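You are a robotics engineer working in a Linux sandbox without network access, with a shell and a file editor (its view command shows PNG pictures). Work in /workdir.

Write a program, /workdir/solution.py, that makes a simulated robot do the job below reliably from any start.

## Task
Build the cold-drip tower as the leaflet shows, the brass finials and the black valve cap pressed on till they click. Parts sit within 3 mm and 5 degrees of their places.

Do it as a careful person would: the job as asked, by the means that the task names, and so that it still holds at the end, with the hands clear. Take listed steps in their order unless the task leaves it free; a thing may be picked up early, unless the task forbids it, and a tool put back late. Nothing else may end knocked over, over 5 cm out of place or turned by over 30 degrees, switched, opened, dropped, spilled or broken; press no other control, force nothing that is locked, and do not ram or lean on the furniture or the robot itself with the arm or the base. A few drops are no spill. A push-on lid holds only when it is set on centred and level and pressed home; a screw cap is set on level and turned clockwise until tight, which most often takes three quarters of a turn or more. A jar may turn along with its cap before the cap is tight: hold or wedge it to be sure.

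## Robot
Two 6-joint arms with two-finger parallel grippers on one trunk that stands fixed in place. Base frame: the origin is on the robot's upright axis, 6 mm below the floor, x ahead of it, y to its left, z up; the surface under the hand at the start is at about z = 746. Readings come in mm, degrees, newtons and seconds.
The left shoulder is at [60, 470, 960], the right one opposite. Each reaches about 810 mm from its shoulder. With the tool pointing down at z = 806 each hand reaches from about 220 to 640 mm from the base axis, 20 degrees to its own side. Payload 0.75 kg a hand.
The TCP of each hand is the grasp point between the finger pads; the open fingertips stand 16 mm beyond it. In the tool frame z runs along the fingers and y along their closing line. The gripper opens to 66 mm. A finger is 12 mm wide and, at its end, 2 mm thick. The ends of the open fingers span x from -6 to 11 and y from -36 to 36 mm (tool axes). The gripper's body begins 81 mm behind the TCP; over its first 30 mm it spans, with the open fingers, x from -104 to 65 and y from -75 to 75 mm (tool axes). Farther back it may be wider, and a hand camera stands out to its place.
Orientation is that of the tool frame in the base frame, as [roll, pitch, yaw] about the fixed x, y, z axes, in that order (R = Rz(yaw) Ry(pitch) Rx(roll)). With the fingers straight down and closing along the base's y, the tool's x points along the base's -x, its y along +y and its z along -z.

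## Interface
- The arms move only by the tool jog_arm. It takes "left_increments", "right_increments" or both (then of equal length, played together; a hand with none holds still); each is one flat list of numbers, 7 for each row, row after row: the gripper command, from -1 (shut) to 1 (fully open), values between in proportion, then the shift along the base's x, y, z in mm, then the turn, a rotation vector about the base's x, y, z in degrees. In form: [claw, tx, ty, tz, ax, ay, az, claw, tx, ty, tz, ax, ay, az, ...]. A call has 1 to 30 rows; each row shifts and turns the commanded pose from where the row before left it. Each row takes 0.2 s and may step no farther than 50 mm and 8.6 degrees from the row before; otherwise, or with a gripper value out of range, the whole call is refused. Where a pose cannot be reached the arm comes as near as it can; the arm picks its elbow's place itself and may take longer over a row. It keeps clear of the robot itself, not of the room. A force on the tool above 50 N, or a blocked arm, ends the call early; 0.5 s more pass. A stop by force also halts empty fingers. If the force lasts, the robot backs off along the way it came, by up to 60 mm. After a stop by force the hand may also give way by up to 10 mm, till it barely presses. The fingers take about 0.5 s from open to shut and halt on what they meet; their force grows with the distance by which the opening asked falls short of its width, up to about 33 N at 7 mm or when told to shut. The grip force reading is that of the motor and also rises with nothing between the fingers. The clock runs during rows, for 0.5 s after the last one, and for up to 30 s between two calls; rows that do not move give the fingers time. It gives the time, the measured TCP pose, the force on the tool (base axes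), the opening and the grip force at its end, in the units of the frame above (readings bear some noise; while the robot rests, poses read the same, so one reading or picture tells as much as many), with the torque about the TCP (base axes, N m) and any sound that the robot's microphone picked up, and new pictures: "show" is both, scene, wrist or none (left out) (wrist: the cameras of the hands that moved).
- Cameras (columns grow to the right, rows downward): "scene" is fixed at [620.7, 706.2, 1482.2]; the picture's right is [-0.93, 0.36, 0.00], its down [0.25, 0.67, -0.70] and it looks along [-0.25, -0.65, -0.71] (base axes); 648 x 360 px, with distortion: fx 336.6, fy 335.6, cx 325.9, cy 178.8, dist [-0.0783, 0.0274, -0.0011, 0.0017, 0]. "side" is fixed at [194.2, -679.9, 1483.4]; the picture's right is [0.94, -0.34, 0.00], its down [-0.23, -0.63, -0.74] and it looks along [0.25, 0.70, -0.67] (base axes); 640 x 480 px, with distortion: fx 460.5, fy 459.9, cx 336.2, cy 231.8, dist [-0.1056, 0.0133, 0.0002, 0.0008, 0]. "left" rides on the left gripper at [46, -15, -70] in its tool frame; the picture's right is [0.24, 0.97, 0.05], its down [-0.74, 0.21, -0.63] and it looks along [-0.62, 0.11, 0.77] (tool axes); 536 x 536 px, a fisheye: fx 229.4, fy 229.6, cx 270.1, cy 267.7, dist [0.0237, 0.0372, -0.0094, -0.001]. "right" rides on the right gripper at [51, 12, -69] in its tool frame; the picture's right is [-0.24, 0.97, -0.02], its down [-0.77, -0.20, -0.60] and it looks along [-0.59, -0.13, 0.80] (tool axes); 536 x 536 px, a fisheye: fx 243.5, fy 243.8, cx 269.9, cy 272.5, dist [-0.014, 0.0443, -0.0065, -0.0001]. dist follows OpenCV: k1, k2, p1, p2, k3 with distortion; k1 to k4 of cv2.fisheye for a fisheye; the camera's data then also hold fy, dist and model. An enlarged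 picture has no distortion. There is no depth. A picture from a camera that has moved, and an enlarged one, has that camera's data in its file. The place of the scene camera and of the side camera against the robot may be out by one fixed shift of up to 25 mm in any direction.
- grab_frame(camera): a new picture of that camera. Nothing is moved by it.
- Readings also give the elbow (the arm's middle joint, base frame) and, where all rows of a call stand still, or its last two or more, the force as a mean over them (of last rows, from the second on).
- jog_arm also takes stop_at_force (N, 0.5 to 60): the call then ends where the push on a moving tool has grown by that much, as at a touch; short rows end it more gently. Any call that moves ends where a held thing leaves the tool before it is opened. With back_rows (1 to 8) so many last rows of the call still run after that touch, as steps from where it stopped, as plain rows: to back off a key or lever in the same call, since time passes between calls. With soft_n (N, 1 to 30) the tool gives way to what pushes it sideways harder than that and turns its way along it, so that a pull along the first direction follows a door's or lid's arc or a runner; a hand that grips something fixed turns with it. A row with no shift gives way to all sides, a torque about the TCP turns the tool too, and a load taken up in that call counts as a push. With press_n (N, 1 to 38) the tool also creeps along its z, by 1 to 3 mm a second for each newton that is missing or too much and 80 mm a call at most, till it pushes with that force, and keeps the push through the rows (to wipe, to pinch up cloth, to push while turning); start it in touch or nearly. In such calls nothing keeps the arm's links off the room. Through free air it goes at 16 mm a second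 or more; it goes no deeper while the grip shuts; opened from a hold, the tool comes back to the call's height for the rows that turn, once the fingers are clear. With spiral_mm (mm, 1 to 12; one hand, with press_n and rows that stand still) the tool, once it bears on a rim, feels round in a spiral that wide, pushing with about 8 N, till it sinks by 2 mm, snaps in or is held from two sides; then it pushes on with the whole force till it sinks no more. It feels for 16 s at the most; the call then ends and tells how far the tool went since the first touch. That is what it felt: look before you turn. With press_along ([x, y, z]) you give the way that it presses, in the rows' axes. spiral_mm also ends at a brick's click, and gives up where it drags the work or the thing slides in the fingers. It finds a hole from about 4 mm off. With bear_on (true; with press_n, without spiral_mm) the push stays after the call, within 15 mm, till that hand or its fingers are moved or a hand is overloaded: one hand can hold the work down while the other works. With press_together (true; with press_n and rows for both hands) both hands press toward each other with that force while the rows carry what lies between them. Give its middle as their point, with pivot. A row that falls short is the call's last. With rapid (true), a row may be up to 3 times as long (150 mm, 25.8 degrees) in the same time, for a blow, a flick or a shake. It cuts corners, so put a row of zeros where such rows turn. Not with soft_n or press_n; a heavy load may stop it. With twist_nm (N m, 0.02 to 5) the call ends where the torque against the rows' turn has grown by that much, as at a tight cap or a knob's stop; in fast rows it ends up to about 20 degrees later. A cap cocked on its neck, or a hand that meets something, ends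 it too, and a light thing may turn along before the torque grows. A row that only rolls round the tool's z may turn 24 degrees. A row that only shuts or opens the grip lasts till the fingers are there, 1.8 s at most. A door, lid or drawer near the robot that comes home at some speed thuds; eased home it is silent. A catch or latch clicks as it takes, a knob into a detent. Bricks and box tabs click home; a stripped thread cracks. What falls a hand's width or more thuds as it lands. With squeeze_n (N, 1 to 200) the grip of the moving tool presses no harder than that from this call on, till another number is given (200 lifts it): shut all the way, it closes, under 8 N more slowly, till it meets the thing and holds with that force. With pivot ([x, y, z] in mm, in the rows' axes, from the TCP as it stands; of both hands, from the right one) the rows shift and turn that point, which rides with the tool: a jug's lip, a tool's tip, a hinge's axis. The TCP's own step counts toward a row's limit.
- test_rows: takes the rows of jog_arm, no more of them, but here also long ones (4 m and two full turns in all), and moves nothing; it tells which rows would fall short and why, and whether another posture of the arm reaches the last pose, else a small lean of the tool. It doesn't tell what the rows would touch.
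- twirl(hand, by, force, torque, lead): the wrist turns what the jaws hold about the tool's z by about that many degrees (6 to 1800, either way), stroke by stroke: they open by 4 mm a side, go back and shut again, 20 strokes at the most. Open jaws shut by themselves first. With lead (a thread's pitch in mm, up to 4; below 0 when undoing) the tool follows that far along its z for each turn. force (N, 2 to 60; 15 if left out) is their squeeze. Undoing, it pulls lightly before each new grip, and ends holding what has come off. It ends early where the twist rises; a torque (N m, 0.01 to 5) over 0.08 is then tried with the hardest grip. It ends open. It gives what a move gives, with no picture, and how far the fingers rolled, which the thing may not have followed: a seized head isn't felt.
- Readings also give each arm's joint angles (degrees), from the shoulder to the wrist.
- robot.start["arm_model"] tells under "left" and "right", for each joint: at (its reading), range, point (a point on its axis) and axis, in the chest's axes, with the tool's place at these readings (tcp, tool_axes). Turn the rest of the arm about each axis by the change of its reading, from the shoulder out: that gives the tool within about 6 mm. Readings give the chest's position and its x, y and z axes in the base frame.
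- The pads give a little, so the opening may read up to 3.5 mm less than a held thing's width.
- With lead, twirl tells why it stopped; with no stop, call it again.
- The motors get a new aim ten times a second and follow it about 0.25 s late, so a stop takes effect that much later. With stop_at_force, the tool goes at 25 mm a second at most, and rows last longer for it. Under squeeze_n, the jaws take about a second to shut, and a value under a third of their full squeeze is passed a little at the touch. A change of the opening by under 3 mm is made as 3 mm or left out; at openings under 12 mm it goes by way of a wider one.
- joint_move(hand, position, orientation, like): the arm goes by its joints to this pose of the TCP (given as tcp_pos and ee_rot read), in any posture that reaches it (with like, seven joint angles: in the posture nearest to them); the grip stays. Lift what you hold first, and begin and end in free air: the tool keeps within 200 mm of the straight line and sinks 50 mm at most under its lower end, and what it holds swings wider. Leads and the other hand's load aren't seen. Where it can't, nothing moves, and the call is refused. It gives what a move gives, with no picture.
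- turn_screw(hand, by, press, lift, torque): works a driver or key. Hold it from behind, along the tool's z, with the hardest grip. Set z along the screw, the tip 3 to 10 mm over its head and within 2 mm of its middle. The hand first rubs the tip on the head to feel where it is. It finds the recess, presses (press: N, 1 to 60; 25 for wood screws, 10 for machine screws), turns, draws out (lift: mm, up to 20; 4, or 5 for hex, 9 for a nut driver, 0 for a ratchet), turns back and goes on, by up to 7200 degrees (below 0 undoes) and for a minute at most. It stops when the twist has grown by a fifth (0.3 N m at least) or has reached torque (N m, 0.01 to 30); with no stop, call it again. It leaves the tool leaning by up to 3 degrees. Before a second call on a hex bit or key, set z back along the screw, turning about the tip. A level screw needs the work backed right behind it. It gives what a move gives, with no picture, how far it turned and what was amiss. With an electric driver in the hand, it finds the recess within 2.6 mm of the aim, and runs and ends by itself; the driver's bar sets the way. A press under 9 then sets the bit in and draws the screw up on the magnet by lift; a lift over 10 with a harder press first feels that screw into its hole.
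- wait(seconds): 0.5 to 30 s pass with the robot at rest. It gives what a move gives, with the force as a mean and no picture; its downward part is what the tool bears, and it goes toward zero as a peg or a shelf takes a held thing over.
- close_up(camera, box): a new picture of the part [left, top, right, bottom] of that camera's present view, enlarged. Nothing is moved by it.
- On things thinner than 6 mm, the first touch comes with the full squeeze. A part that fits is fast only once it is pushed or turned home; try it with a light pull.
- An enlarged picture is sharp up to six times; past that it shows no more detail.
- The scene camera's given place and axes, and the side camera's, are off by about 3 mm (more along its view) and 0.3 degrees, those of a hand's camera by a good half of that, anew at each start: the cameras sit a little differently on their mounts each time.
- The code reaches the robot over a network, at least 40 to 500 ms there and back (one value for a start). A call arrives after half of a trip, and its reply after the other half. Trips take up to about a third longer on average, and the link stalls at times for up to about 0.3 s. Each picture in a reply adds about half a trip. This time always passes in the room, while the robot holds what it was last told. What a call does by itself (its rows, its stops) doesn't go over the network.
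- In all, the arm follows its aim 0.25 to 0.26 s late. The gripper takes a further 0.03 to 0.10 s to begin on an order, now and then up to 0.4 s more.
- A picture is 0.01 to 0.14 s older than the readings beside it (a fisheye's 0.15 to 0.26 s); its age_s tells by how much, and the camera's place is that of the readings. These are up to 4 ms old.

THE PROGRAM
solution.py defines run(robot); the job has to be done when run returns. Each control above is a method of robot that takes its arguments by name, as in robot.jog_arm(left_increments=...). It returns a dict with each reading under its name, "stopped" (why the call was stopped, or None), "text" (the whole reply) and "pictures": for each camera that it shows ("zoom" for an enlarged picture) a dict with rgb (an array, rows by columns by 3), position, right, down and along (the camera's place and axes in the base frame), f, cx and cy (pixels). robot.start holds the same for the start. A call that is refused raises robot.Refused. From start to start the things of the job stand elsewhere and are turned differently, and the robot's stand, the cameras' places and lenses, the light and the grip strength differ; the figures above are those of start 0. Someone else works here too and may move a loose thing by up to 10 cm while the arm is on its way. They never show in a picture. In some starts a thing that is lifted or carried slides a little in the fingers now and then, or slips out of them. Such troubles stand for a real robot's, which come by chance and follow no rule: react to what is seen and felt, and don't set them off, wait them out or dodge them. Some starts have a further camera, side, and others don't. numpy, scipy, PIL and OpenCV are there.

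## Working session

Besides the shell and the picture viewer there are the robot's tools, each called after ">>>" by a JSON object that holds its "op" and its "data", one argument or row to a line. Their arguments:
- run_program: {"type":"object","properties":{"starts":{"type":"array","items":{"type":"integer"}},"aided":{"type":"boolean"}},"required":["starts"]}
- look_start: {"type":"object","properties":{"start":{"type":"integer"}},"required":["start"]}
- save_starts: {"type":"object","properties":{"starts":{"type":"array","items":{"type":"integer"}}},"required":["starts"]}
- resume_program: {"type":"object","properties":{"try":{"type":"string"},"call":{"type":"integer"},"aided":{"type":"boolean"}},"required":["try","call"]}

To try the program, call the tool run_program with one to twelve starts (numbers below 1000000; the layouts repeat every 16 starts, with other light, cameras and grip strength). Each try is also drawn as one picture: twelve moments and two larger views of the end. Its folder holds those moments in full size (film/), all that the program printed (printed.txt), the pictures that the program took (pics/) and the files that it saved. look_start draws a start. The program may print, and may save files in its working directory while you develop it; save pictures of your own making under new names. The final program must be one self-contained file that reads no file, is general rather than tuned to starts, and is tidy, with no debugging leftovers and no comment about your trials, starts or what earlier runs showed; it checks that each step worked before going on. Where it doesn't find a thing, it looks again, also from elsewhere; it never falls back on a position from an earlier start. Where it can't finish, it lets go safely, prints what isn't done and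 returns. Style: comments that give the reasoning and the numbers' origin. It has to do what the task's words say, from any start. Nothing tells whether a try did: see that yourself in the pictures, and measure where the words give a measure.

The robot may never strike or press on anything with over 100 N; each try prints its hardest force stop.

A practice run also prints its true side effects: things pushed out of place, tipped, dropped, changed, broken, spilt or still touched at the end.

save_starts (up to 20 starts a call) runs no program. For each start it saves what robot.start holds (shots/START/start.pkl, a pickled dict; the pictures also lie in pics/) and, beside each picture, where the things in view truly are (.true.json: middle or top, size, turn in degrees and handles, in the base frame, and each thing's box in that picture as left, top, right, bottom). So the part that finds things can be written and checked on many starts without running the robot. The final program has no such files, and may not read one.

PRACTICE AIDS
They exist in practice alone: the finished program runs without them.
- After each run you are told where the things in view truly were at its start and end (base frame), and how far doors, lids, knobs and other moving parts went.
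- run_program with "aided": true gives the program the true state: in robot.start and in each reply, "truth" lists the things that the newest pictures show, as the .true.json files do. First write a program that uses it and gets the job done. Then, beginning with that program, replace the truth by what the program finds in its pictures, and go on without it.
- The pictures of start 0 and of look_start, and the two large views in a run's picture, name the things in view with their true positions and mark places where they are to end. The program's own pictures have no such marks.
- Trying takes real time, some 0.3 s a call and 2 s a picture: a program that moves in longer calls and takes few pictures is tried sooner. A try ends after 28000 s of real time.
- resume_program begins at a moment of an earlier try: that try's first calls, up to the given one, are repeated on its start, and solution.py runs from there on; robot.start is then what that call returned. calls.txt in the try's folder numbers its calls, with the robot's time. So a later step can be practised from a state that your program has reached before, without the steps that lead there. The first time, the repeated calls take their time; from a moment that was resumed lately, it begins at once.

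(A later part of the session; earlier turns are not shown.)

```bash
cd /workdir && ls -la . src dev runs && cat src/a_geom.py
```

```text
.:
total 52
drwxr-xr-x  9 agent agent  4096 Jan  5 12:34 .
drwxr-xr-x 22 root  root   4096 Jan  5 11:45 ..
drwxr-xr-x  2 agent agent  4096 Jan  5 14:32 dev
drwxr-xr-x  2 agent agent  4096 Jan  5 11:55 out
drwxr-xr-x  2 agent agent  4096 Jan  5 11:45 pics
drwxr-xr-x 12 agent agent  4096 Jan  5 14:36 runs
drwxr-xr-x 38 agent agent  4096 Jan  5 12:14 shots
-rw-r--r--  1 agent agent 11257 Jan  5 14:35 solution.py
drwxr-xr-x  2 agent agent  4096 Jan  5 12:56 src
drwxr-xr-x  3 agent agent  4096 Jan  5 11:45 start0

dev:
total 356
drwxr-xr-x 2 agent agent   4096 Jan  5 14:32 .
drwxr-xr-x 9 agent agent   4096 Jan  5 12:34 ..
-rw-r--r-- 1 agent agent   1625 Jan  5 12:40 basic.py
-rw-r--r-- 1 agent agent   3122 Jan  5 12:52 cal005.pkl
-rw-r--r-- 1 agent agent   3314 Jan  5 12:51 fit0.py
-rw-r--r-- 1 agent agent 278202 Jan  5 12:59 hand005.pkl
-rw-r--r-- 1 agent agent    920 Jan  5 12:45 load.py
-rw-r--r-- 1 agent agent    739 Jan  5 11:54 mont.py
-rw-r--r-- 1 agent agent   1068 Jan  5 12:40 rec.py
-rw-r--r-- 1 agent agent    276 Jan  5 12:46 scales.pkl
-rw-r--r-- 1 agent agent   1319 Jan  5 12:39 t1.py
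-rw-r--r-- 1 agent agent   1298 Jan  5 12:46 t2.py
-rw-r--r-- 1 agent agent   3201 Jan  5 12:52 t3.py
-rw-r--r-- 1 agent agent   1448 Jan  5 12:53 t4.py
-rw-r--r-- 1 agent agent   2621 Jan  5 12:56 t5.py
-rw-r--r-- 1 agent agent   2248 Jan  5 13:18 t6.py
-rw-r--r-- 1 agent agent   2399 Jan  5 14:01 t7.py
-rw-r--r-- 1 agent agent   1440 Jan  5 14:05 t8.py
-rw-r--r-- 1 agent agent    885 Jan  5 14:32 t9.py
-rw-r--r-- 1 agent agent   1146 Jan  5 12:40 x_collect.py
-rw-r--r-- 1 agent agent   2319 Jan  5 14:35 x_fine.py
-rw-r--r-- 1 agent agent   1039 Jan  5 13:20 x_grip.py

runs:
total 48
drwxr-xr-x 12 agent agent 4096 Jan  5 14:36 .
drwxr-xr-x  9 agent agent 4096 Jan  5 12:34 ..
drwxr-xr-x  4 agent agent 4096 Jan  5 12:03 002_start0
drwxr-xr-x  4 agent agent 4096 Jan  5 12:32 004_start0
drwxr-xr-x  4 agent agent 4096 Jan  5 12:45 005_start0
drwxr-xr-x  4 agent agent 4096 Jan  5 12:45 005_start16
drwxr-xr-x  4 agent agent 4096 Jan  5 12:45 005_start32
drwxr-xr-x  4 agent agent 4096 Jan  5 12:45 005_start48
drwxr-xr-x  4 agent agent 4096 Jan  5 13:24 006_start0
drwxr-xr-x  4 agent agent 4096 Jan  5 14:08 007_start4
drwxr-xr-x  4 agent agent 4096 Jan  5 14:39 008_start14
drwxr-xr-x  4 agent agent 4096 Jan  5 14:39 008_start5

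src:
total 28
drwxr-xr-x 2 agent agent  4096 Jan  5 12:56 .
drwxr-xr-x 9 agent agent  4096 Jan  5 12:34 ..
-rw-r--r-- 1 agent agent  6245 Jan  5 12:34 a_geom.py
-rw-r--r-- 1 agent agent 10313 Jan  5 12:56 b_shapes.py
import cv2
import numpy as np
from scipy.spatial.transform import Rotation

DEG = np.pi / 180
UP = np.array([0.0, 0.0, 1.0])


# ---------------------------------------------------------------- poses (4 x 4 matrices, mm)

def rot(vector):
    return cv2.Rodrigues(np.asarray(vector, float))[0]


def rotvec(matrix):
    return Rotation.from_matrix(matrix).as_rotvec()


def pose(position=(0, 0, 0), rotation=None):
    T = np.eye(4)
    T[:3, 3] = position
    if rotation is not None:
        T[:3, :3] = rotation
    return T


def inv(T):
    return pose(-T[:3, :3].T @ T[:3, 3], T[:3, :3].T)


def apply(T, points):
    return np.asarray(points, float) @ T[:3, :3].T + T[:3, 3]


def nudge(T, twist):
    """T shifted by twist[:3] and turned by twist[3:], both in its own axes."""
    return T @ pose(twist[:3], rot(twist[3:]))


def between(A, B):
    """The twist that nudges A onto B."""
    D = inv(A) @ B
    return np.r_[D[:3, 3], rotvec(D[:3, :3])]


def unit(v):
    v = np.asarray(v, float)
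    return v / np.maximum(np.linalg.norm(v, axis=-1, keepdims=True), 1e-9)


def heading(angle):
    return np.array([np.cos(angle), np.sin(angle), 0.0])


def wrap(angle, period=2 * np.pi):
    return (angle + period / 2) % period - period / 2


def tool_rotation(azimuth, lean):
    """Fingers leaning from straight down toward the azimuth, closing level, camera beneath."""
    z = heading(azimuth) * np.sin(lean) - UP * np.cos(lean)
    y = heading(azimuth + np.pi / 2)
    return np.column_stack([np.cross(y, z), y, z])


# ---------------------------------------------------------------- kinematics

class Chain:
    """One arm's six joints; link lengths are taken from the robot's own arm model."""

    def __init__(self, start, side):
        model = start["arm_model"][side]
        points = np.array(model["point"]) + np.round(start["chest position"])
        used = [0, 1, 3, 4, 5, 6]                       # the third reading is a dummy joint
        mirror = np.sign(model["axis"][0][2])           # the left arm counts its rolls backward
        self.signs = np.array([mirror, 1, 1, mirror, 1, mirror])
        self.limits = np.array(model["range"])[used] * DEG
        self.shoulder = points[1]
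        self.upper = np.linalg.norm(points[3] - points[1])
        self.fore = np.linalg.norm(points[5] - points[3])
        self.hand = np.linalg.norm(np.array(model["tcp"]) - model["point"][5])
        self.crook = np.arctan2(60, 300)                # the upper arm's kink, from the same model

    def frames(self, q):
        """Each joint's point and axis, and the tool's pose."""
        R1 = rot([0, 0, q[0]])
        elbow = self.shoulder + R1 @ rot([0, q[1] + self.crook, 0]) @ UP * self.upper
        R3 = R1 @ rot([0, q[1] + q[2], 0])
        wrist = elbow + R3[:, 2] * self.fore
        R4 = R3 @ rot([0, 0, q[3]])
        R6 = R4 @ rot([0, q[4], 0]) @ rot([0, 0, q[5]])
        points = np.array([self.shoulder, self.shoulder, elbow, wrist, wrist, wrist])
        axes = np.array([UP, R1[:, 1], R1[:, 1], R3[:, 2], R4[:, 1], R6[:, 2]])
        return points, axes, pose(wrist + R6[:, 2] * self.hand, R6)

    def forward(self, q):
        return self.frames(q)[2]

    def inverse(self, T):
        """Joint angles with the elbow up and the wrist bent downward, or None out of reach."""
        d = T[:3, 3] - T[:3, 2] * self.hand - self.shoulder
        reach = np.linalg.norm(d)
        cosine = (reach ** 2 - self.upper ** 2 - self.fore ** 2) / (2 * self.upper * self.fore)
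        if abs(cosine) >= 1:
            return None
        bend = np.arccos(cosine)
        q1 = np.arctan2(d[1], d[0])
        q2 = (np.arctan2(np.hypot(d[0], d[1]), d[2]) - self.crook
              - np.arctan2(self.fore * np.sin(bend), self.upper + self.fore * cosine))
        q3 = bend + self.crook
        W = (rot([0, 0, q1]) @ rot([0, q2 + q3, 0])).T @ T[:3, :3]
        return np.array([q1, q2, q3, np.arctan2(W[1, 2], W[0, 2]),
                         np.arccos(np.clip(W[2, 2], -1, 1)), np.arctan2(W[2, 1], -W[2, 0])])


def read_pose(reply, side):
    turn = Rotation.from_euler("xyz", reply[side + "_ee_rot"], degrees=True)
    return pose(reply[side + "_tcp_pos"], turn.as_matrix())


# ---------------------------------------------------------------- cameras

def camera_pose(picture):
    axes = np.column_stack([picture["right"], picture["down"], picture["along"]])
    u, _, vt = np.linalg.svd(axes)
    return pose(picture["position"], u @ vt)


class Lens:
    """Projection between a camera's own axes and its pixels (OpenCV's models)."""

    def __init__(self, picture):
        self.f = np.array([picture["f"], picture.get("fy", picture["f"])], float)
        self.centre = np.array([picture["cx"], picture["cy"]], float)
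        self.model = picture.get("model")
        self.dist = np.array(picture.get("dist", np.zeros(5)), float)
        self.size = np.array(picture["rgb"].shape[1::-1])

    def project(self, points):
        points = np.asarray(points, float)
        k = self.dist
        if self.model == "fisheye":
            r = np.maximum(np.hypot(points[..., 0], points[..., 1]), 1e-9)
            t = np.minimum(np.arctan2(r, points[..., 2]), 1.6)
            t2 = t * t
            flat = points[..., :2] * (t * (1 + t2 * (k[0] + t2 * (k[1] + t2 * (k[2] + t2 * k[3])))) / r)[..., None]
        else:
            flat = points[..., :2] / np.maximum(points[..., 2:], 1e-3)
            if self.model:
                x, y = flat[..., 0], flat[..., 1]
                r2 = np.minimum(x * x + y * y, 2.0)
                g = 1 + r2 * (k[0] + r2 * (k[1] + r2 * k[4]))
                flat = np.stack([x * g + 2 * k[2] * x * y + k[3] * (r2 + 2 * x * x),
                                 y * g + k[2] * (r2 + 2 * y * y) + 2 * k[3] * x * y], -1)
        return flat * self.f + self.centre

    def rays(self, pixels):
        pixels = np.asarray(pixels, float).reshape(-1, 1, 2)
        K = np.array([[self.f[0], 0, self.centre[0]], [0, self.f[1], self.centre[1]], [0, 0, 1]])
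        undistort = cv2.fisheye.undistortPoints if self.model == "fisheye" else cv2.undistortPoints
        flat = undistort(pixels, K, self.dist).reshape(-1, 2)
        return unit(np.column_stack([flat, np.ones(len(flat))]))
```

```bash
cd /workdir && cat src/b_shapes.py dev/basic.py dev/rec.py dev/load.py dev/fit0.py dev/x_fine.py dev/mont.py
```

```text
# ---------------------------------------------------------------- the parts' shapes
# All figures are millimetres of a kit of middling size, measured in enlarged pictures. A kit is
# larger or smaller as a whole; that one scale is estimated along with everything else.
# A part's origin is the middle of its underside, z up.

POST_CIRCLE = 66.0      # the three posts stand this far from the tower's axis
TRAY = 16.0             # thickness of the trays that the parts come on
CORNERS = np.array([heading(k * 120 * DEG) for k in range(3)]) * POST_CIRCLE


def ring_points(radius, z, spacing, centre=(0, 0, 0)):
    count = int(np.clip(2 * np.pi * radius / spacing, 10, 72))
    a = (np.arange(count) + 0.5) * 2 * np.pi / count
    out = np.column_stack([np.cos(a), np.sin(a), 0 * a])
    return centre + out * radius + UP * z, np.cross(UP, out), out


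class Turned:
    """A solid of revolution.

    profiles: lines of (radius, z, crisp) with the material on their left; a corner that is not
    crisp shows only where it is the outline. tubes: (inner, outer, bottom, top) of what is opaque.
    hull: (radius, bottom, top) of what a hand can hit.
    """

    def __init__(self, profiles, tubes, hull=None, glass=()):
        self.profiles = [(np.array(p, float), False) for p in profiles]
        self.profiles += [(np.array(p, float), True) for p in glass]
        self.tubes = tubes
        self.hull = hull or [tube[1:] for tube in tubes]
        self.radius = max(h[0] for h in self.hull)
        self.height = max(h[2] for h in self.hull)

    def edges(self, eye, spacing):
        """Points and tangents of the lines that an eye at this place would see."""
        points, tangents = [], []
        for profile, clear in self.profiles:
            step = np.diff(profile[:, :2], axis=0)
            normals = unit(np.column_stack([step[:, 1], -step[:, 0]]))
            for (r, z, crisp), before, after in zip(profile[1:-1], normals, normals[1:]):
                p, t, out = ring_points(r, z, spacing)
                sight = np.column_stack([((eye - p) * out).sum(1), eye[2] - p[:, 2]])
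                a, b = sight @ before > 0, sight @ after > 0
                keep = (a | b | clear) if crisp else (a != b)
                points.append(p[keep])
                tangents.append(t[keep])
            for (r, z, _), (dr, dz), (nr, nz) in zip(profile, step, normals):
                cosine = (r - nz * (eye[2] - z) / max(nr, 1e-6)) / max(np.hypot(*eye[:2]), 1e-6)
                count = int(np.hypot(dr, dz) / spacing + 0.3)
                if nr < 0.1 or abs(cosine) >= 1 or not count:
                    continue
                for sign in (-1, 1):
                    out = heading(np.arctan2(eye[1], eye[0]) + sign * np.arccos(cosine))
                    along = out * dr + UP * dz
                    points.append(out * r + UP * z + np.outer((np.arange(count) + 0.5) / count, along))
                    tangents.append(np.tile(unit(along), (count, 1)))
        return np.vstack(points), np.vstack(tangents)

    def hides(self, points, eye, margin):
        """Which points' lines of sight pass through the solid, grown by the margin."""
        hidden = np.zeros(len(points), bool)
        for inner, outer, bottom, top in self.tubes:
            a, b, crosses = slab(points, eye, bottom - margin, top + margin)
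            d = b - a
            t = np.clip(-(a * d).sum(1) / np.maximum((d * d).sum(1), 1e-9), 0, 1)
            near = np.linalg.norm(a + d * t[:, None], axis=1)
            far = np.maximum(np.linalg.norm(a, axis=1), np.linalg.norm(b, axis=1))
            hidden |= crosses & (near < outer + margin) & (far > inner - margin)
        return hidden

    def distance(self, points):
        r, z = np.hypot(points[..., 0], points[..., 1]), points[..., 2]
        return np.min([outside(r - radius, np.maximum(bottom - z, z - top))
                       for radius, bottom, top in self.hull], axis=0)


class Plate:
    """A triangle with rounded corners, a hole at each corner and a round middle."""

    def __init__(self, corner, middle, height, through):
        self.corner, self.middle, self.height, self.through = corner, middle, height, through
        self.radius = POST_CIRCLE + corner

    def outline(self, spacing):
        points, outs = [], []
        for k in range(3):
            count = int(2.1 * self.corner / spacing) + 2
            for a in (k - 0.5 + (np.arange(count) + 0.5) / count) * 120 * DEG:
                points.append(CORNERS[k])
                outs.append(heading(a))
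            count = int(90 / spacing) + 2
            for t in (np.arange(count) + 0.5) / count:
                points.append(CORNERS[k] * (1 - t) + CORNERS[(k + 1) % 3] * t)
                outs.append(heading((k + 0.5) * 120 * DEG))
        return np.array(points) + np.array(outs) * self.corner, np.array(outs)

    def edges(self, eye, spacing):
        p, out = self.outline(spacing)
        rims = [(p, np.cross(UP, out), out)]
        for centre, radius, fine in [((0, 0, 0), self.middle, 1)] + [(c, 5.35, 2) for c in CORNERS]:
            p, t, out = ring_points(radius, 0, spacing / fine, centre)
            rims.append((p, t, -out))
        points, tangents = [], []
        for index, (p, t, out) in enumerate(rims):
            facing = ((eye - p) * out).sum(1) > 0
            top, bottom = facing | (eye[2] > self.height), facing | (eye[2] < 0)
            points.append(p[top] + UP * self.height)
            tangents.append(t[top])
            if self.through and (index < 2 or eye[2] < 0):      # the base's foot is lost in shadow
                points.append(p[bottom])
                tangents.append(t[bottom])
        return np.vstack(points), np.vstack(tangents)

    def beyond_outline(self, flat):
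        r = np.hypot(flat[..., 0], flat[..., 1])
        a = wrap(np.arctan2(flat[..., 1], flat[..., 0]) - 60 * DEG, 120 * DEG)
        across = r * np.cos(a) - POST_CIRCLE / 2
        along = np.abs(r * np.sin(a)) - POST_CIRCLE * np.sin(60 * DEG)
        return np.where(along > 0, np.hypot(across, along), across) - self.corner

    def hides(self, points, eye, margin):
        a, b, crosses = slab(points, eye, -margin, self.height + margin)
        p = a[:, None] + (b - a)[:, None] * np.linspace(0, 1, 9)[:, None]
        solid = self.beyond_outline(p) < margin
        if self.through:
            solid &= np.linalg.norm(p, axis=-1) > self.middle - margin
        return crosses & solid.any(1)

    def distance(self, points):
        flat = self.beyond_outline(points)
        if self.through:
            flat = np.maximum(flat, self.middle - np.hypot(points[..., 0], points[..., 1]))
        return outside(flat, np.maximum(-points[..., 2], points[..., 2] - self.height))


def outside(a, b):
    """Signed distance from a corner, given those from its two faces."""
    return np.hypot(np.maximum(a, 0), np.maximum(b, 0)) + np.minimum(np.maximum(a, b), 0)


def slab(points, eye, bottom, top):
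    """Where, in plan, the lines from the points to the eye enter and leave a level layer."""
    d = eye - points
    dz = np.where(np.abs(d[:, 2]) < 1e-6, 1e-6, d[:, 2])
    t = np.sort(np.column_stack([bottom - points[:, 2], top - points[:, 2]]) / dz[:, None], axis=1)
    t = np.clip(t, 0, 1)
    return (points + d * t[:, :1])[:, :2], (points + d * t[:, 1:])[:, :2], t[:, 1] > t[:, 0]


def post_top(shoulder, top):
    return [(9.5, shoulder - 0.8, 0), (8.7, shoulder, 0), (5, shoulder, 0), (5, top - 1.5, 0),
            (3.6, top, 0), (0, top, 0)]


def knob(radius, bottom, top, rounding):
    return [(0, bottom, 0), (radius - 0.6, bottom, 0), (radius, bottom + 0.6, 0), (radius, top - rounding, 0),
            (radius - 0.3 * rounding, top - 0.3 * rounding, 0), (radius - rounding, top, 0), (0, top, 0)]


def hoop(inner, outer, bottom, top):
    return [(inner, top, 1), (inner, bottom, 1), (outer, bottom, 1), (outer, top, 1), (inner, top, 1),
            (inner, bottom, 1)]


def mouth(radius, top):
    return [(radius, top, 1), (radius - 2.5, top, 1), (radius - 2.5, top - 9, 0)]


SHAPES = {
    "base": Plate(26, 37.25, 24, through=False),
    "shelf": Plate(17, 28.35, 10, through=True),
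    "dark post": Turned([[(0, 0, 0), (3.6, 0, 0), (5, 1.5, 0), (5, 12, 0), (8.7, 12, 0), (9.5, 12.8, 0)]
                         + post_top(110, 135)], [(0, 9.5, 12.6, 109.4), (0, 5, 1.2, 133.8)]),
    "pale post": Turned([[(0, 0, 0), (8.7, 0, 0), (9.5, 0.8, 0)] + post_top(94, 117)],
                        [(0, 9.5, 0.6, 93.4), (0, 5, 90, 115.8)]),
    "stem": Turned([[(0, 0, 0), (3.6, 0, 0), (5, 1.5, 0), (5, 110.5, 0), (3.6, 112, 0), (0, 112, 0)]],
                   [(0, 5, 1.2, 110.8)]),
    "finial": Turned([knob(10.5, 0, 21, 2.5)], [(0, 10.5, 0.5, 19)], [(10.5, 0, 21)]),
    "cap": Turned([knob(11.8, 0, 18, 3)], [(0, 11.8, 0.5, 15.5)], [(12, 0, 18)]),
    "sieve": Turned([[(0, 0, 0), (23.5, 0, 0), (23.5, 2, 1), (2, 2, 0), (2, 43, 0)], knob(6.5, 43, 57, 1.5)],
                    [(0, 23.5, 0, 2), (0, 2, 0, 44), (0, 6.5, 43.5, 56)]),
    "dish": Turned([[(0, 0, 0), (24, 0, 0), (24, 6, 0), (29, 6, 0), (29, 18, 1), (26.5, 18, 1), (26.5, 9, 0)]],
                   [(0, 24, 0, 7), (0, 29, 6, 8), (26.5, 29, 6, 18)]),
    "lid": Turned([[(0, 0, 0), (23.7, 0, 0), (23.7, 7, 0), (29, 7, 0), (29, 16, 0), (28, 17, 0), (5.8, 17, 1),
                    (5.8, 0, 0)]], [(5.8, 23.7, 0, 8), (5.8, 29, 7, 16.3)]),
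    "carafe": Turned([], [], [(36, 0, 50), (30, 50, 58), (23, 50, 78)],
                     glass=[[(0, 0, 0), (36, 0, 0), (36, 45, 0), (23, 62, 0)] + mouth(23, 78)]),
    "cylinder": Turned([[(27.5, 19, 0), (27.5, 14, 0), (32.5, 14, 0), (32.5, 19, 0), (27.5, 19, 0), (27.5, 14, 0)]],
                       [(27.5, 32.5, 14, 19)], [(27.5, 0, 70), (32.5, 14, 19)],
                       glass=[[(0, 0, 0), (27.5, 0, 0)] + mouth(27.5, 70)]),
    "tank": Turned([[(27.5, 14, 0), (27.5, 11, 0), (32, 11, 0), (32, 14, 0), (27.5, 14, 0), (27.5, 11, 0)],
                    [(0, 4, 0), (9, 4, 0), (9, 30, 1), (5.6, 30, 1), (5.6, 20, 0)]],
                   [(27.5, 32, 11, 14), (5.6, 9, 4, 30)], [(27, 0, 85), (38, 16, 62), (33, 11, 68)],
                   glass=[[(0, 0, 0), (27.5, 0, 0), (27.5, 11, 0)],
                          [(32, 14, 0), (38, 24, 0), (38, 56, 0), (27, 70, 0)] + mouth(27, 85)]),
}


class Arm0:
    def __init__(s,robot,side):
        s.robot=robot; s.side=side; s.ch=Chain(robot.start,side); s.cmd=read_pose(robot.start,side); s.grip=1.0; s.r=robot.start
    def send(s,poses,**k):
        rows=[]
        for T in poses:
            rows.append(np.r_[s.grip,T[:3,3]-s.cmd[:3,3],rotvec(T[:3,:3]@s.cmd[:3,:3].T)/DEG]); s.cmd=T
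        for i in range(0,len(rows),30):
            s.r=s.robot.jog_arm(**{s.side+'_increments':np.ravel(rows[i:i+30]).tolist()},**k)
            if s.r['stopped']: print('STOPPED',s.r['stopped']); break
        return s.r
    def line(s,T,step=35,**k):
        d=T[:3,3]-s.cmd[:3,3]; w=rotvec(T[:3,:3]@s.cmd[:3,:3].T)
        n=int(max(np.linalg.norm(d)/step,np.linalg.norm(w)/DEG/7))+1
        return s.send([pose(s.cmd[:3,3]+d*t,rot(w*t)@s.cmd[:3,:3]) for t in list(np.arange(1,n+1)/n)+[1]],**k)
    def joints(s,q,**k):
        q0=s.ch.inverse(s.cmd); n=int(np.abs((q-q0)*[1,1,1,.6,.6,.6]).sum()/DEG/5)+1
        n=max(n,int(np.abs(q-q0)[:3].max()/DEG/3)+1)
        return s.send([s.ch.forward(q0+(q-q0)*t) for t in list(np.arange(1,n+1)/n)+[1]],**k)
    def park(s):
        sg=1 if s.side=='left' else -1
        s.joints(s.ch.inverse(pose([330,sg*520,1080],tool_rotation(sg*10*DEG,20*DEG))))
def zoom_on(robot,name,pic,P,size):
    C=camera_pose(pic); L=Lens(pic); c=apply(inv(C),P); u=L.project(c); h=size/2/np.linalg.norm(c)*L.f[0]
    b=[max(u[0]-h,0),max(u[1]-h,0),min(u[0]+h,L.size[0]),min(u[1]+h,L.size[1])]
    if b[2]-b[0]<8 or b[3]-b[1]<8: return
    try: return robot.close_up(camera=name,box=[int(x) for x in b])
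    except robot.Refused as e: print('refused',e)

# ---- dev recorder
import pickle as _pickle, time as _time, traceback as _tb
np.set_printoptions(precision=2,suppress=True,linewidth=200)
class _Rec:
    def __init__(s,robot):
        s._r=robot; s.start=robot.start; s.Refused=robot.Refused; s.log=[('start',{},s._strip(robot.start),0)]; s.real=0
    def _strip(s,r):
        r=dict(r); r['pictures']={k:{a:(b if a!='rgb' else int(b[::7,::7].astype(np.int64).sum())) for a,b in p.items()} for k,p in r.get('pictures',{}).items()}
        return r
    def note(s,tag,data): s.log.append(('note',tag,data,0))
    def __getattr__(s,n):
        f=getattr(s._r,n)
        def g(**k):
            t=_time.time(); r=f(**k); t=_time.time()-t; s.real+=t
            s.log.append((n,k,s._strip(r),t)); return r
        return g
_run=run
def run(robot):
    global REC
    REC=R=_Rec(robot); t=_time.time()
    try: _run(R)
    except Exception: print(_tb.format_exc())
    finally:
        _pickle.dump(R.log,open('log.pkl','wb')); print('real %.0f s, in calls %.0f s, cpu %.0f'%(_time.time()-t,R.real,_time.process_time()))
import pickle,cv2,glob,numpy as np,sys
sys.path.insert(0,'/workdir/dev')
from mont import mont
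np.set_printoptions(precision=2,suppress=True,linewidth=200)
class Pic(dict):
    def __getitem__(s,k):
        v=dict.__getitem__(s,k)
        if k=='rgb' and not isinstance(v,np.ndarray):
            v=s['rgb']=np.ascontiguousarray(cv2.imread(s['file'])[:,:,::-1])
        return v
def load(run):
    log=pickle.load(open(f'/workdir/runs/{run}/log.pkl','rb')); n=-1; out=[]
    files=sorted(glob.glob(f'/workdir/runs/{run}/pics/*.png'),key=lambda f:int(f.split('/')[-1].split('_')[0]))
    by={}
    for f in files: by.setdefault(f.split('_')[-1][:-4],[]).append(f)
    for name,k,r,t in log:
        if name!='note':
            for c in list(r['pictures']):
                r['pictures'][c]=Pic(r['pictures'][c]); r['pictures'][c]['file']=by[c].pop(0) if by.get(c) else None
        out.append((name,k,r))
    return out
# offline edge fitting for geometry
exec(open('/workdir/src/a_geom.py').read())
import sys; sys.path.insert(0,'/workdir/dev')
from load import *
def circle(r,z,c=(0,0),n=None):
    n=n or 40; a=(np.arange(n)+.5)*2*np.pi/n
    return np.column_stack([c[0]+r*np.cos(a),c[1]+r*np.sin(a),z+0*a]),np.column_stack([-np.sin(a),np.cos(a),0*a])
def tri(R,c,z):
    P=[];T=[]
    for k in range(3):
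        a=k*2*np.pi/3
        for b in a+np.linspace(-50,50,8)*DEG: P.append(heading(a)*R+heading(b)*c+UP*z);T.append(heading(b+np.pi/2))
        for t in np.linspace(.03,.97,16): P.append(heading(a)*R*(1-t)+heading(a+2*np.pi/3)*R*t+heading(a+np.pi/3)*c+UP*z);T.append(heading(a+np.pi/3+np.pi/2))
    return np.array(P),np.array(T)
def plate(R,c,rh,rc,h,eye):
    E=[tri(R,c,h),circle(rc,h)]+[circle(rh,h,heading(k*2*np.pi/3)*R,16) for k in range(3)]
    return np.vstack([e[0] for e in E]),np.vstack([e[1] for e in E])
class V:
    def __init__(s,p):
        s.p=p; s.L=Lens(p); s.C=camera_pose(p); im=cv2.GaussianBlur(p['rgb'].astype(np.float32),(0,0),0.6)
        s.gx=cv2.Sobel(im,-1,1,0)/8; s.gy=cv2.Sobel(im,-1,0,1)/8; s.lum=cv2.GaussianBlur(im.mean(2),(0,0),2)
        s.ok=np.ones(s.lum.shape,np.float32)
        if s.L.model=='fisheye':
            m=((im.max(2)<95)&(im[...,0]-im[...,2]<10)).astype(np.uint8); m=cv2.morphologyEx(m,cv2.MORPH_OPEN,np.ones((9,9))); s.ok=1-cv2.dilate(m,np.ones((9,9))).astype(np.float32)
    def at(s,im,u):
        u=u.astype(np.float32); return cv2.remap(im,u[...,0],u[...,1],cv2.INTER_LINEAR)
    def resp(s,u,n):
        gx=s.at(s.gx,u); gy=s.at(s.gy,u)
        a=np.linalg.norm(gx*n[...,:1]+gy*n[...,1:],axis=-1); b=np.linalg.norm(gy*n[...,:1]-gx*n[...,1:],axis=-1)
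        return np.maximum(a-b,0)/(s.at(s.lum,u)+40)*s.at(s.ok,u)
    def proj(s,T,P,Tn):
        c=apply(T,P); u=s.L.project(c); t=unit(s.L.project(c+Tn@T[:3,:3].T*.1)-u); return u,np.column_stack([t[:,1],-t[:,0]])
    def match(s,u,n,sig):
        K=int(3*sig)+2; o=np.arange(-K,K+.1,.5); g=s.resp(u[:,None]+o[None,:,None]*n[:,None],n[:,None])
        pk=np.zeros_like(g,bool); pk[:,2:-2]=(g[:,2:-2]>=g[:,1:-3])&(g[:,2:-2]>g[:,3:-1])
        sc=pk*g/(g+.05)*np.exp(-.5*(o/sig)**2); j=np.clip(sc.argmax(1),2,len(o)-3); i=np.arange(len(u))
        a,b,c=g[i,j-2],g[i,j],g[i,j+2]; d=np.clip(.5*(a-c)/np.minimum(a-2*b+c,-1e-6),-.6,.6)
        return u+n*(o[j]+d)[:,None],sc[i,j]**2
def gn(x,items,sigs,prior):
    """items: list of (view, fn(x)->(T,P,Tn), idx)"""
    x0=x.copy()
    for sig in sigs:
        H=np.diag(1/prior**2); b=-(x-x0)/prior**2; st=[]
        for v,fn,idx in items:
            u,n=v.proj(*fn(x)); m,w=v.match(u,n,sig); r=((m-u)*n).sum(1); J=[]
            for i in idx:
                y=x.copy(); y[i]+=1e-4; T,P,_=fn(y); J.append(((v.L.project(apply(T,P))-u)*n).sum(1)/1e-4)
            J=np.array(J).T; w=w/(.3*sig)**2; H[np.ix_(idx,idx)]+=J.T@(J*w[:,None]); b[idx]+=J.T@(w*r); st.append((np.mean(w*(.3*sig)**2),np.sqrt((w*r*r).sum()/(w.sum()+1e-9))))
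        x=x+np.linalg.solve(H,b)
    return x,np.array(st),H
def draw(v,items,x):
    im=v.p['rgb'][:,:,::-1].copy()
    for w,fn,idx in items:
        if w is v:
            for p in v.proj(*fn(x))[0]:
                if np.abs(p).max()<2000: cv2.circle(im,tuple((p*16).astype(int).tolist()),10,(0,255,0),-1,cv2.LINE_AA,4)
    return im
def run(robot):
    A={k:Arm0(robot,k) for k in('left','right')}
    A['right'].park(); a=A['left']; E=np.eye(6)*DEG
    def sync(T):
        a.r=robot.joint_move(hand='left',position=T[:3,3].tolist(),orientation=Rotation.from_matrix(T[:3,:3]).as_euler('xyz',degrees=True).tolist()); a.cmd=T
    def q_(): return a.ch.inverse(read_pose(a.r,'left'))
    def err(): return (q_()-a.ch.inverse(a.cmd))/DEG
    base=np.array([t for t in robot.start['truth'] if 'base' in t['name']][0]['centre']); az=np.arctan2(base[1]-470,base[0]-60)
    T0=pose([*base[:2],950],tool_rotation(az,45*DEG)); sync(T0); print('sync',err(),a.r['stopped'])
    T0[2,3]=860; a.line(T0); q=a.ch.inverse(T0); tip=apply(inv(T0),T0[:3,3]-UP*60); Rz=rot([0,0,-az])
    def pos(): return Rz@(apply(read_pose(a.r,'left'),tip)-apply(T0,tip))
    def ramp(c,n): 
        c0=a.ch.inverse(a.cmd); a.send([a.ch.forward(c0+(c-c0)*t/n) for t in range(1,n+1)]+[a.ch.forward(c)])
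    for mode in ('cart','shoulder','elbow'):
        for n in (2,10):
            f={'cart':lambda k:a.ch.inverse(pose(-UP*4*k)@T0),'shoulder':lambda k:q+E[1]*.36*k,'elbow':lambda k:q+E[2]*.4*k}[mode]
            ramp(f(-12),6); ramp(f(-4),8); out=[pos()]; er=[err()]
            for k in range(-3,7): ramp(f(k),n); out.append(pos()); er.append(err())
            d=np.diff(out,axis=0); print(mode,n,'mean',d.mean(0),'sd',d.std(0),'err',np.mean(er,0),np.std(er,0))
    ramp(q,6)
    for i in range(4): a.send([a.cmd]*2); print('rest',pos())
    for i in range(4): a.send([pose([0,0,.01])@a.cmd]*2); print('tiny',pos())
    # press on the base
    a.grip=-1; a.line(pose([*base[:2],830],tool_rotation(az,35*DEG)))
    def rep(tag):
        r=a.r=robot.wait(seconds=1); P,Ax,F=a.ch.frames(q_()); f=r['left_mean force']
        print(tag,'cmd',a.cmd[:3,3],'pos',r['left_tcp_pos'],'F',Rz@f,'err',err(),'tau',np.array([x@(np.cross(F[:3,3]-o,f)/1000+r['left_torque']) for o,x in zip(P,Ax)]))
    for i in range(11):
        a.line(pose(-UP*10)@a.cmd,step=3); rep('down')
        if a.r['left_mean force'][2]>25: break
    a.line(pose([*base[:2],820],tool_rotation(az,35*DEG))); rep('up')
    r=a.line(pose(-UP*80)@a.cmd,step=3,stop_at_force=5); print([l for l in r['text'].split('\n') if not l.startswith(('left_','right_','chest'))]); rep('stop')
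    a.line(pose(UP*50)@a.cmd); rep('up')
import sys, cv2, numpy as np
def mont(files, cols, out, scale=1.0, label=True):
    ims=[cv2.imread(f) if isinstance(f,str) else f for f in files]
    h=max(i.shape[0] for i in ims); w=max(i.shape[1] for i in ims)
    rows=(len(ims)+cols-1)//cols
    M=np.zeros((rows*h,cols*w,3),np.uint8)
    for k,i in enumerate(ims):
        r,c=divmod(k,cols); M[r*h:r*h+i.shape[0],c*w:c*w+i.shape[1]]=i
        if label and isinstance(files[k],str): cv2.putText(M,files[k][-28:],(c*w+3,r*h+14),0,0.45,(0,255,0),1)
    if scale!=1: M=cv2.resize(M,None,fx=scale,fy=scale,interpolation=cv2.INTER_AREA if scale<1 else cv2.INTER_CUBIC)
    cv2.imwrite(out,M)
if __name__=='__main__':
    mont(sys.argv[4:],int(sys.argv[2]),sys.argv[1],float(sys.argv[3]))
```

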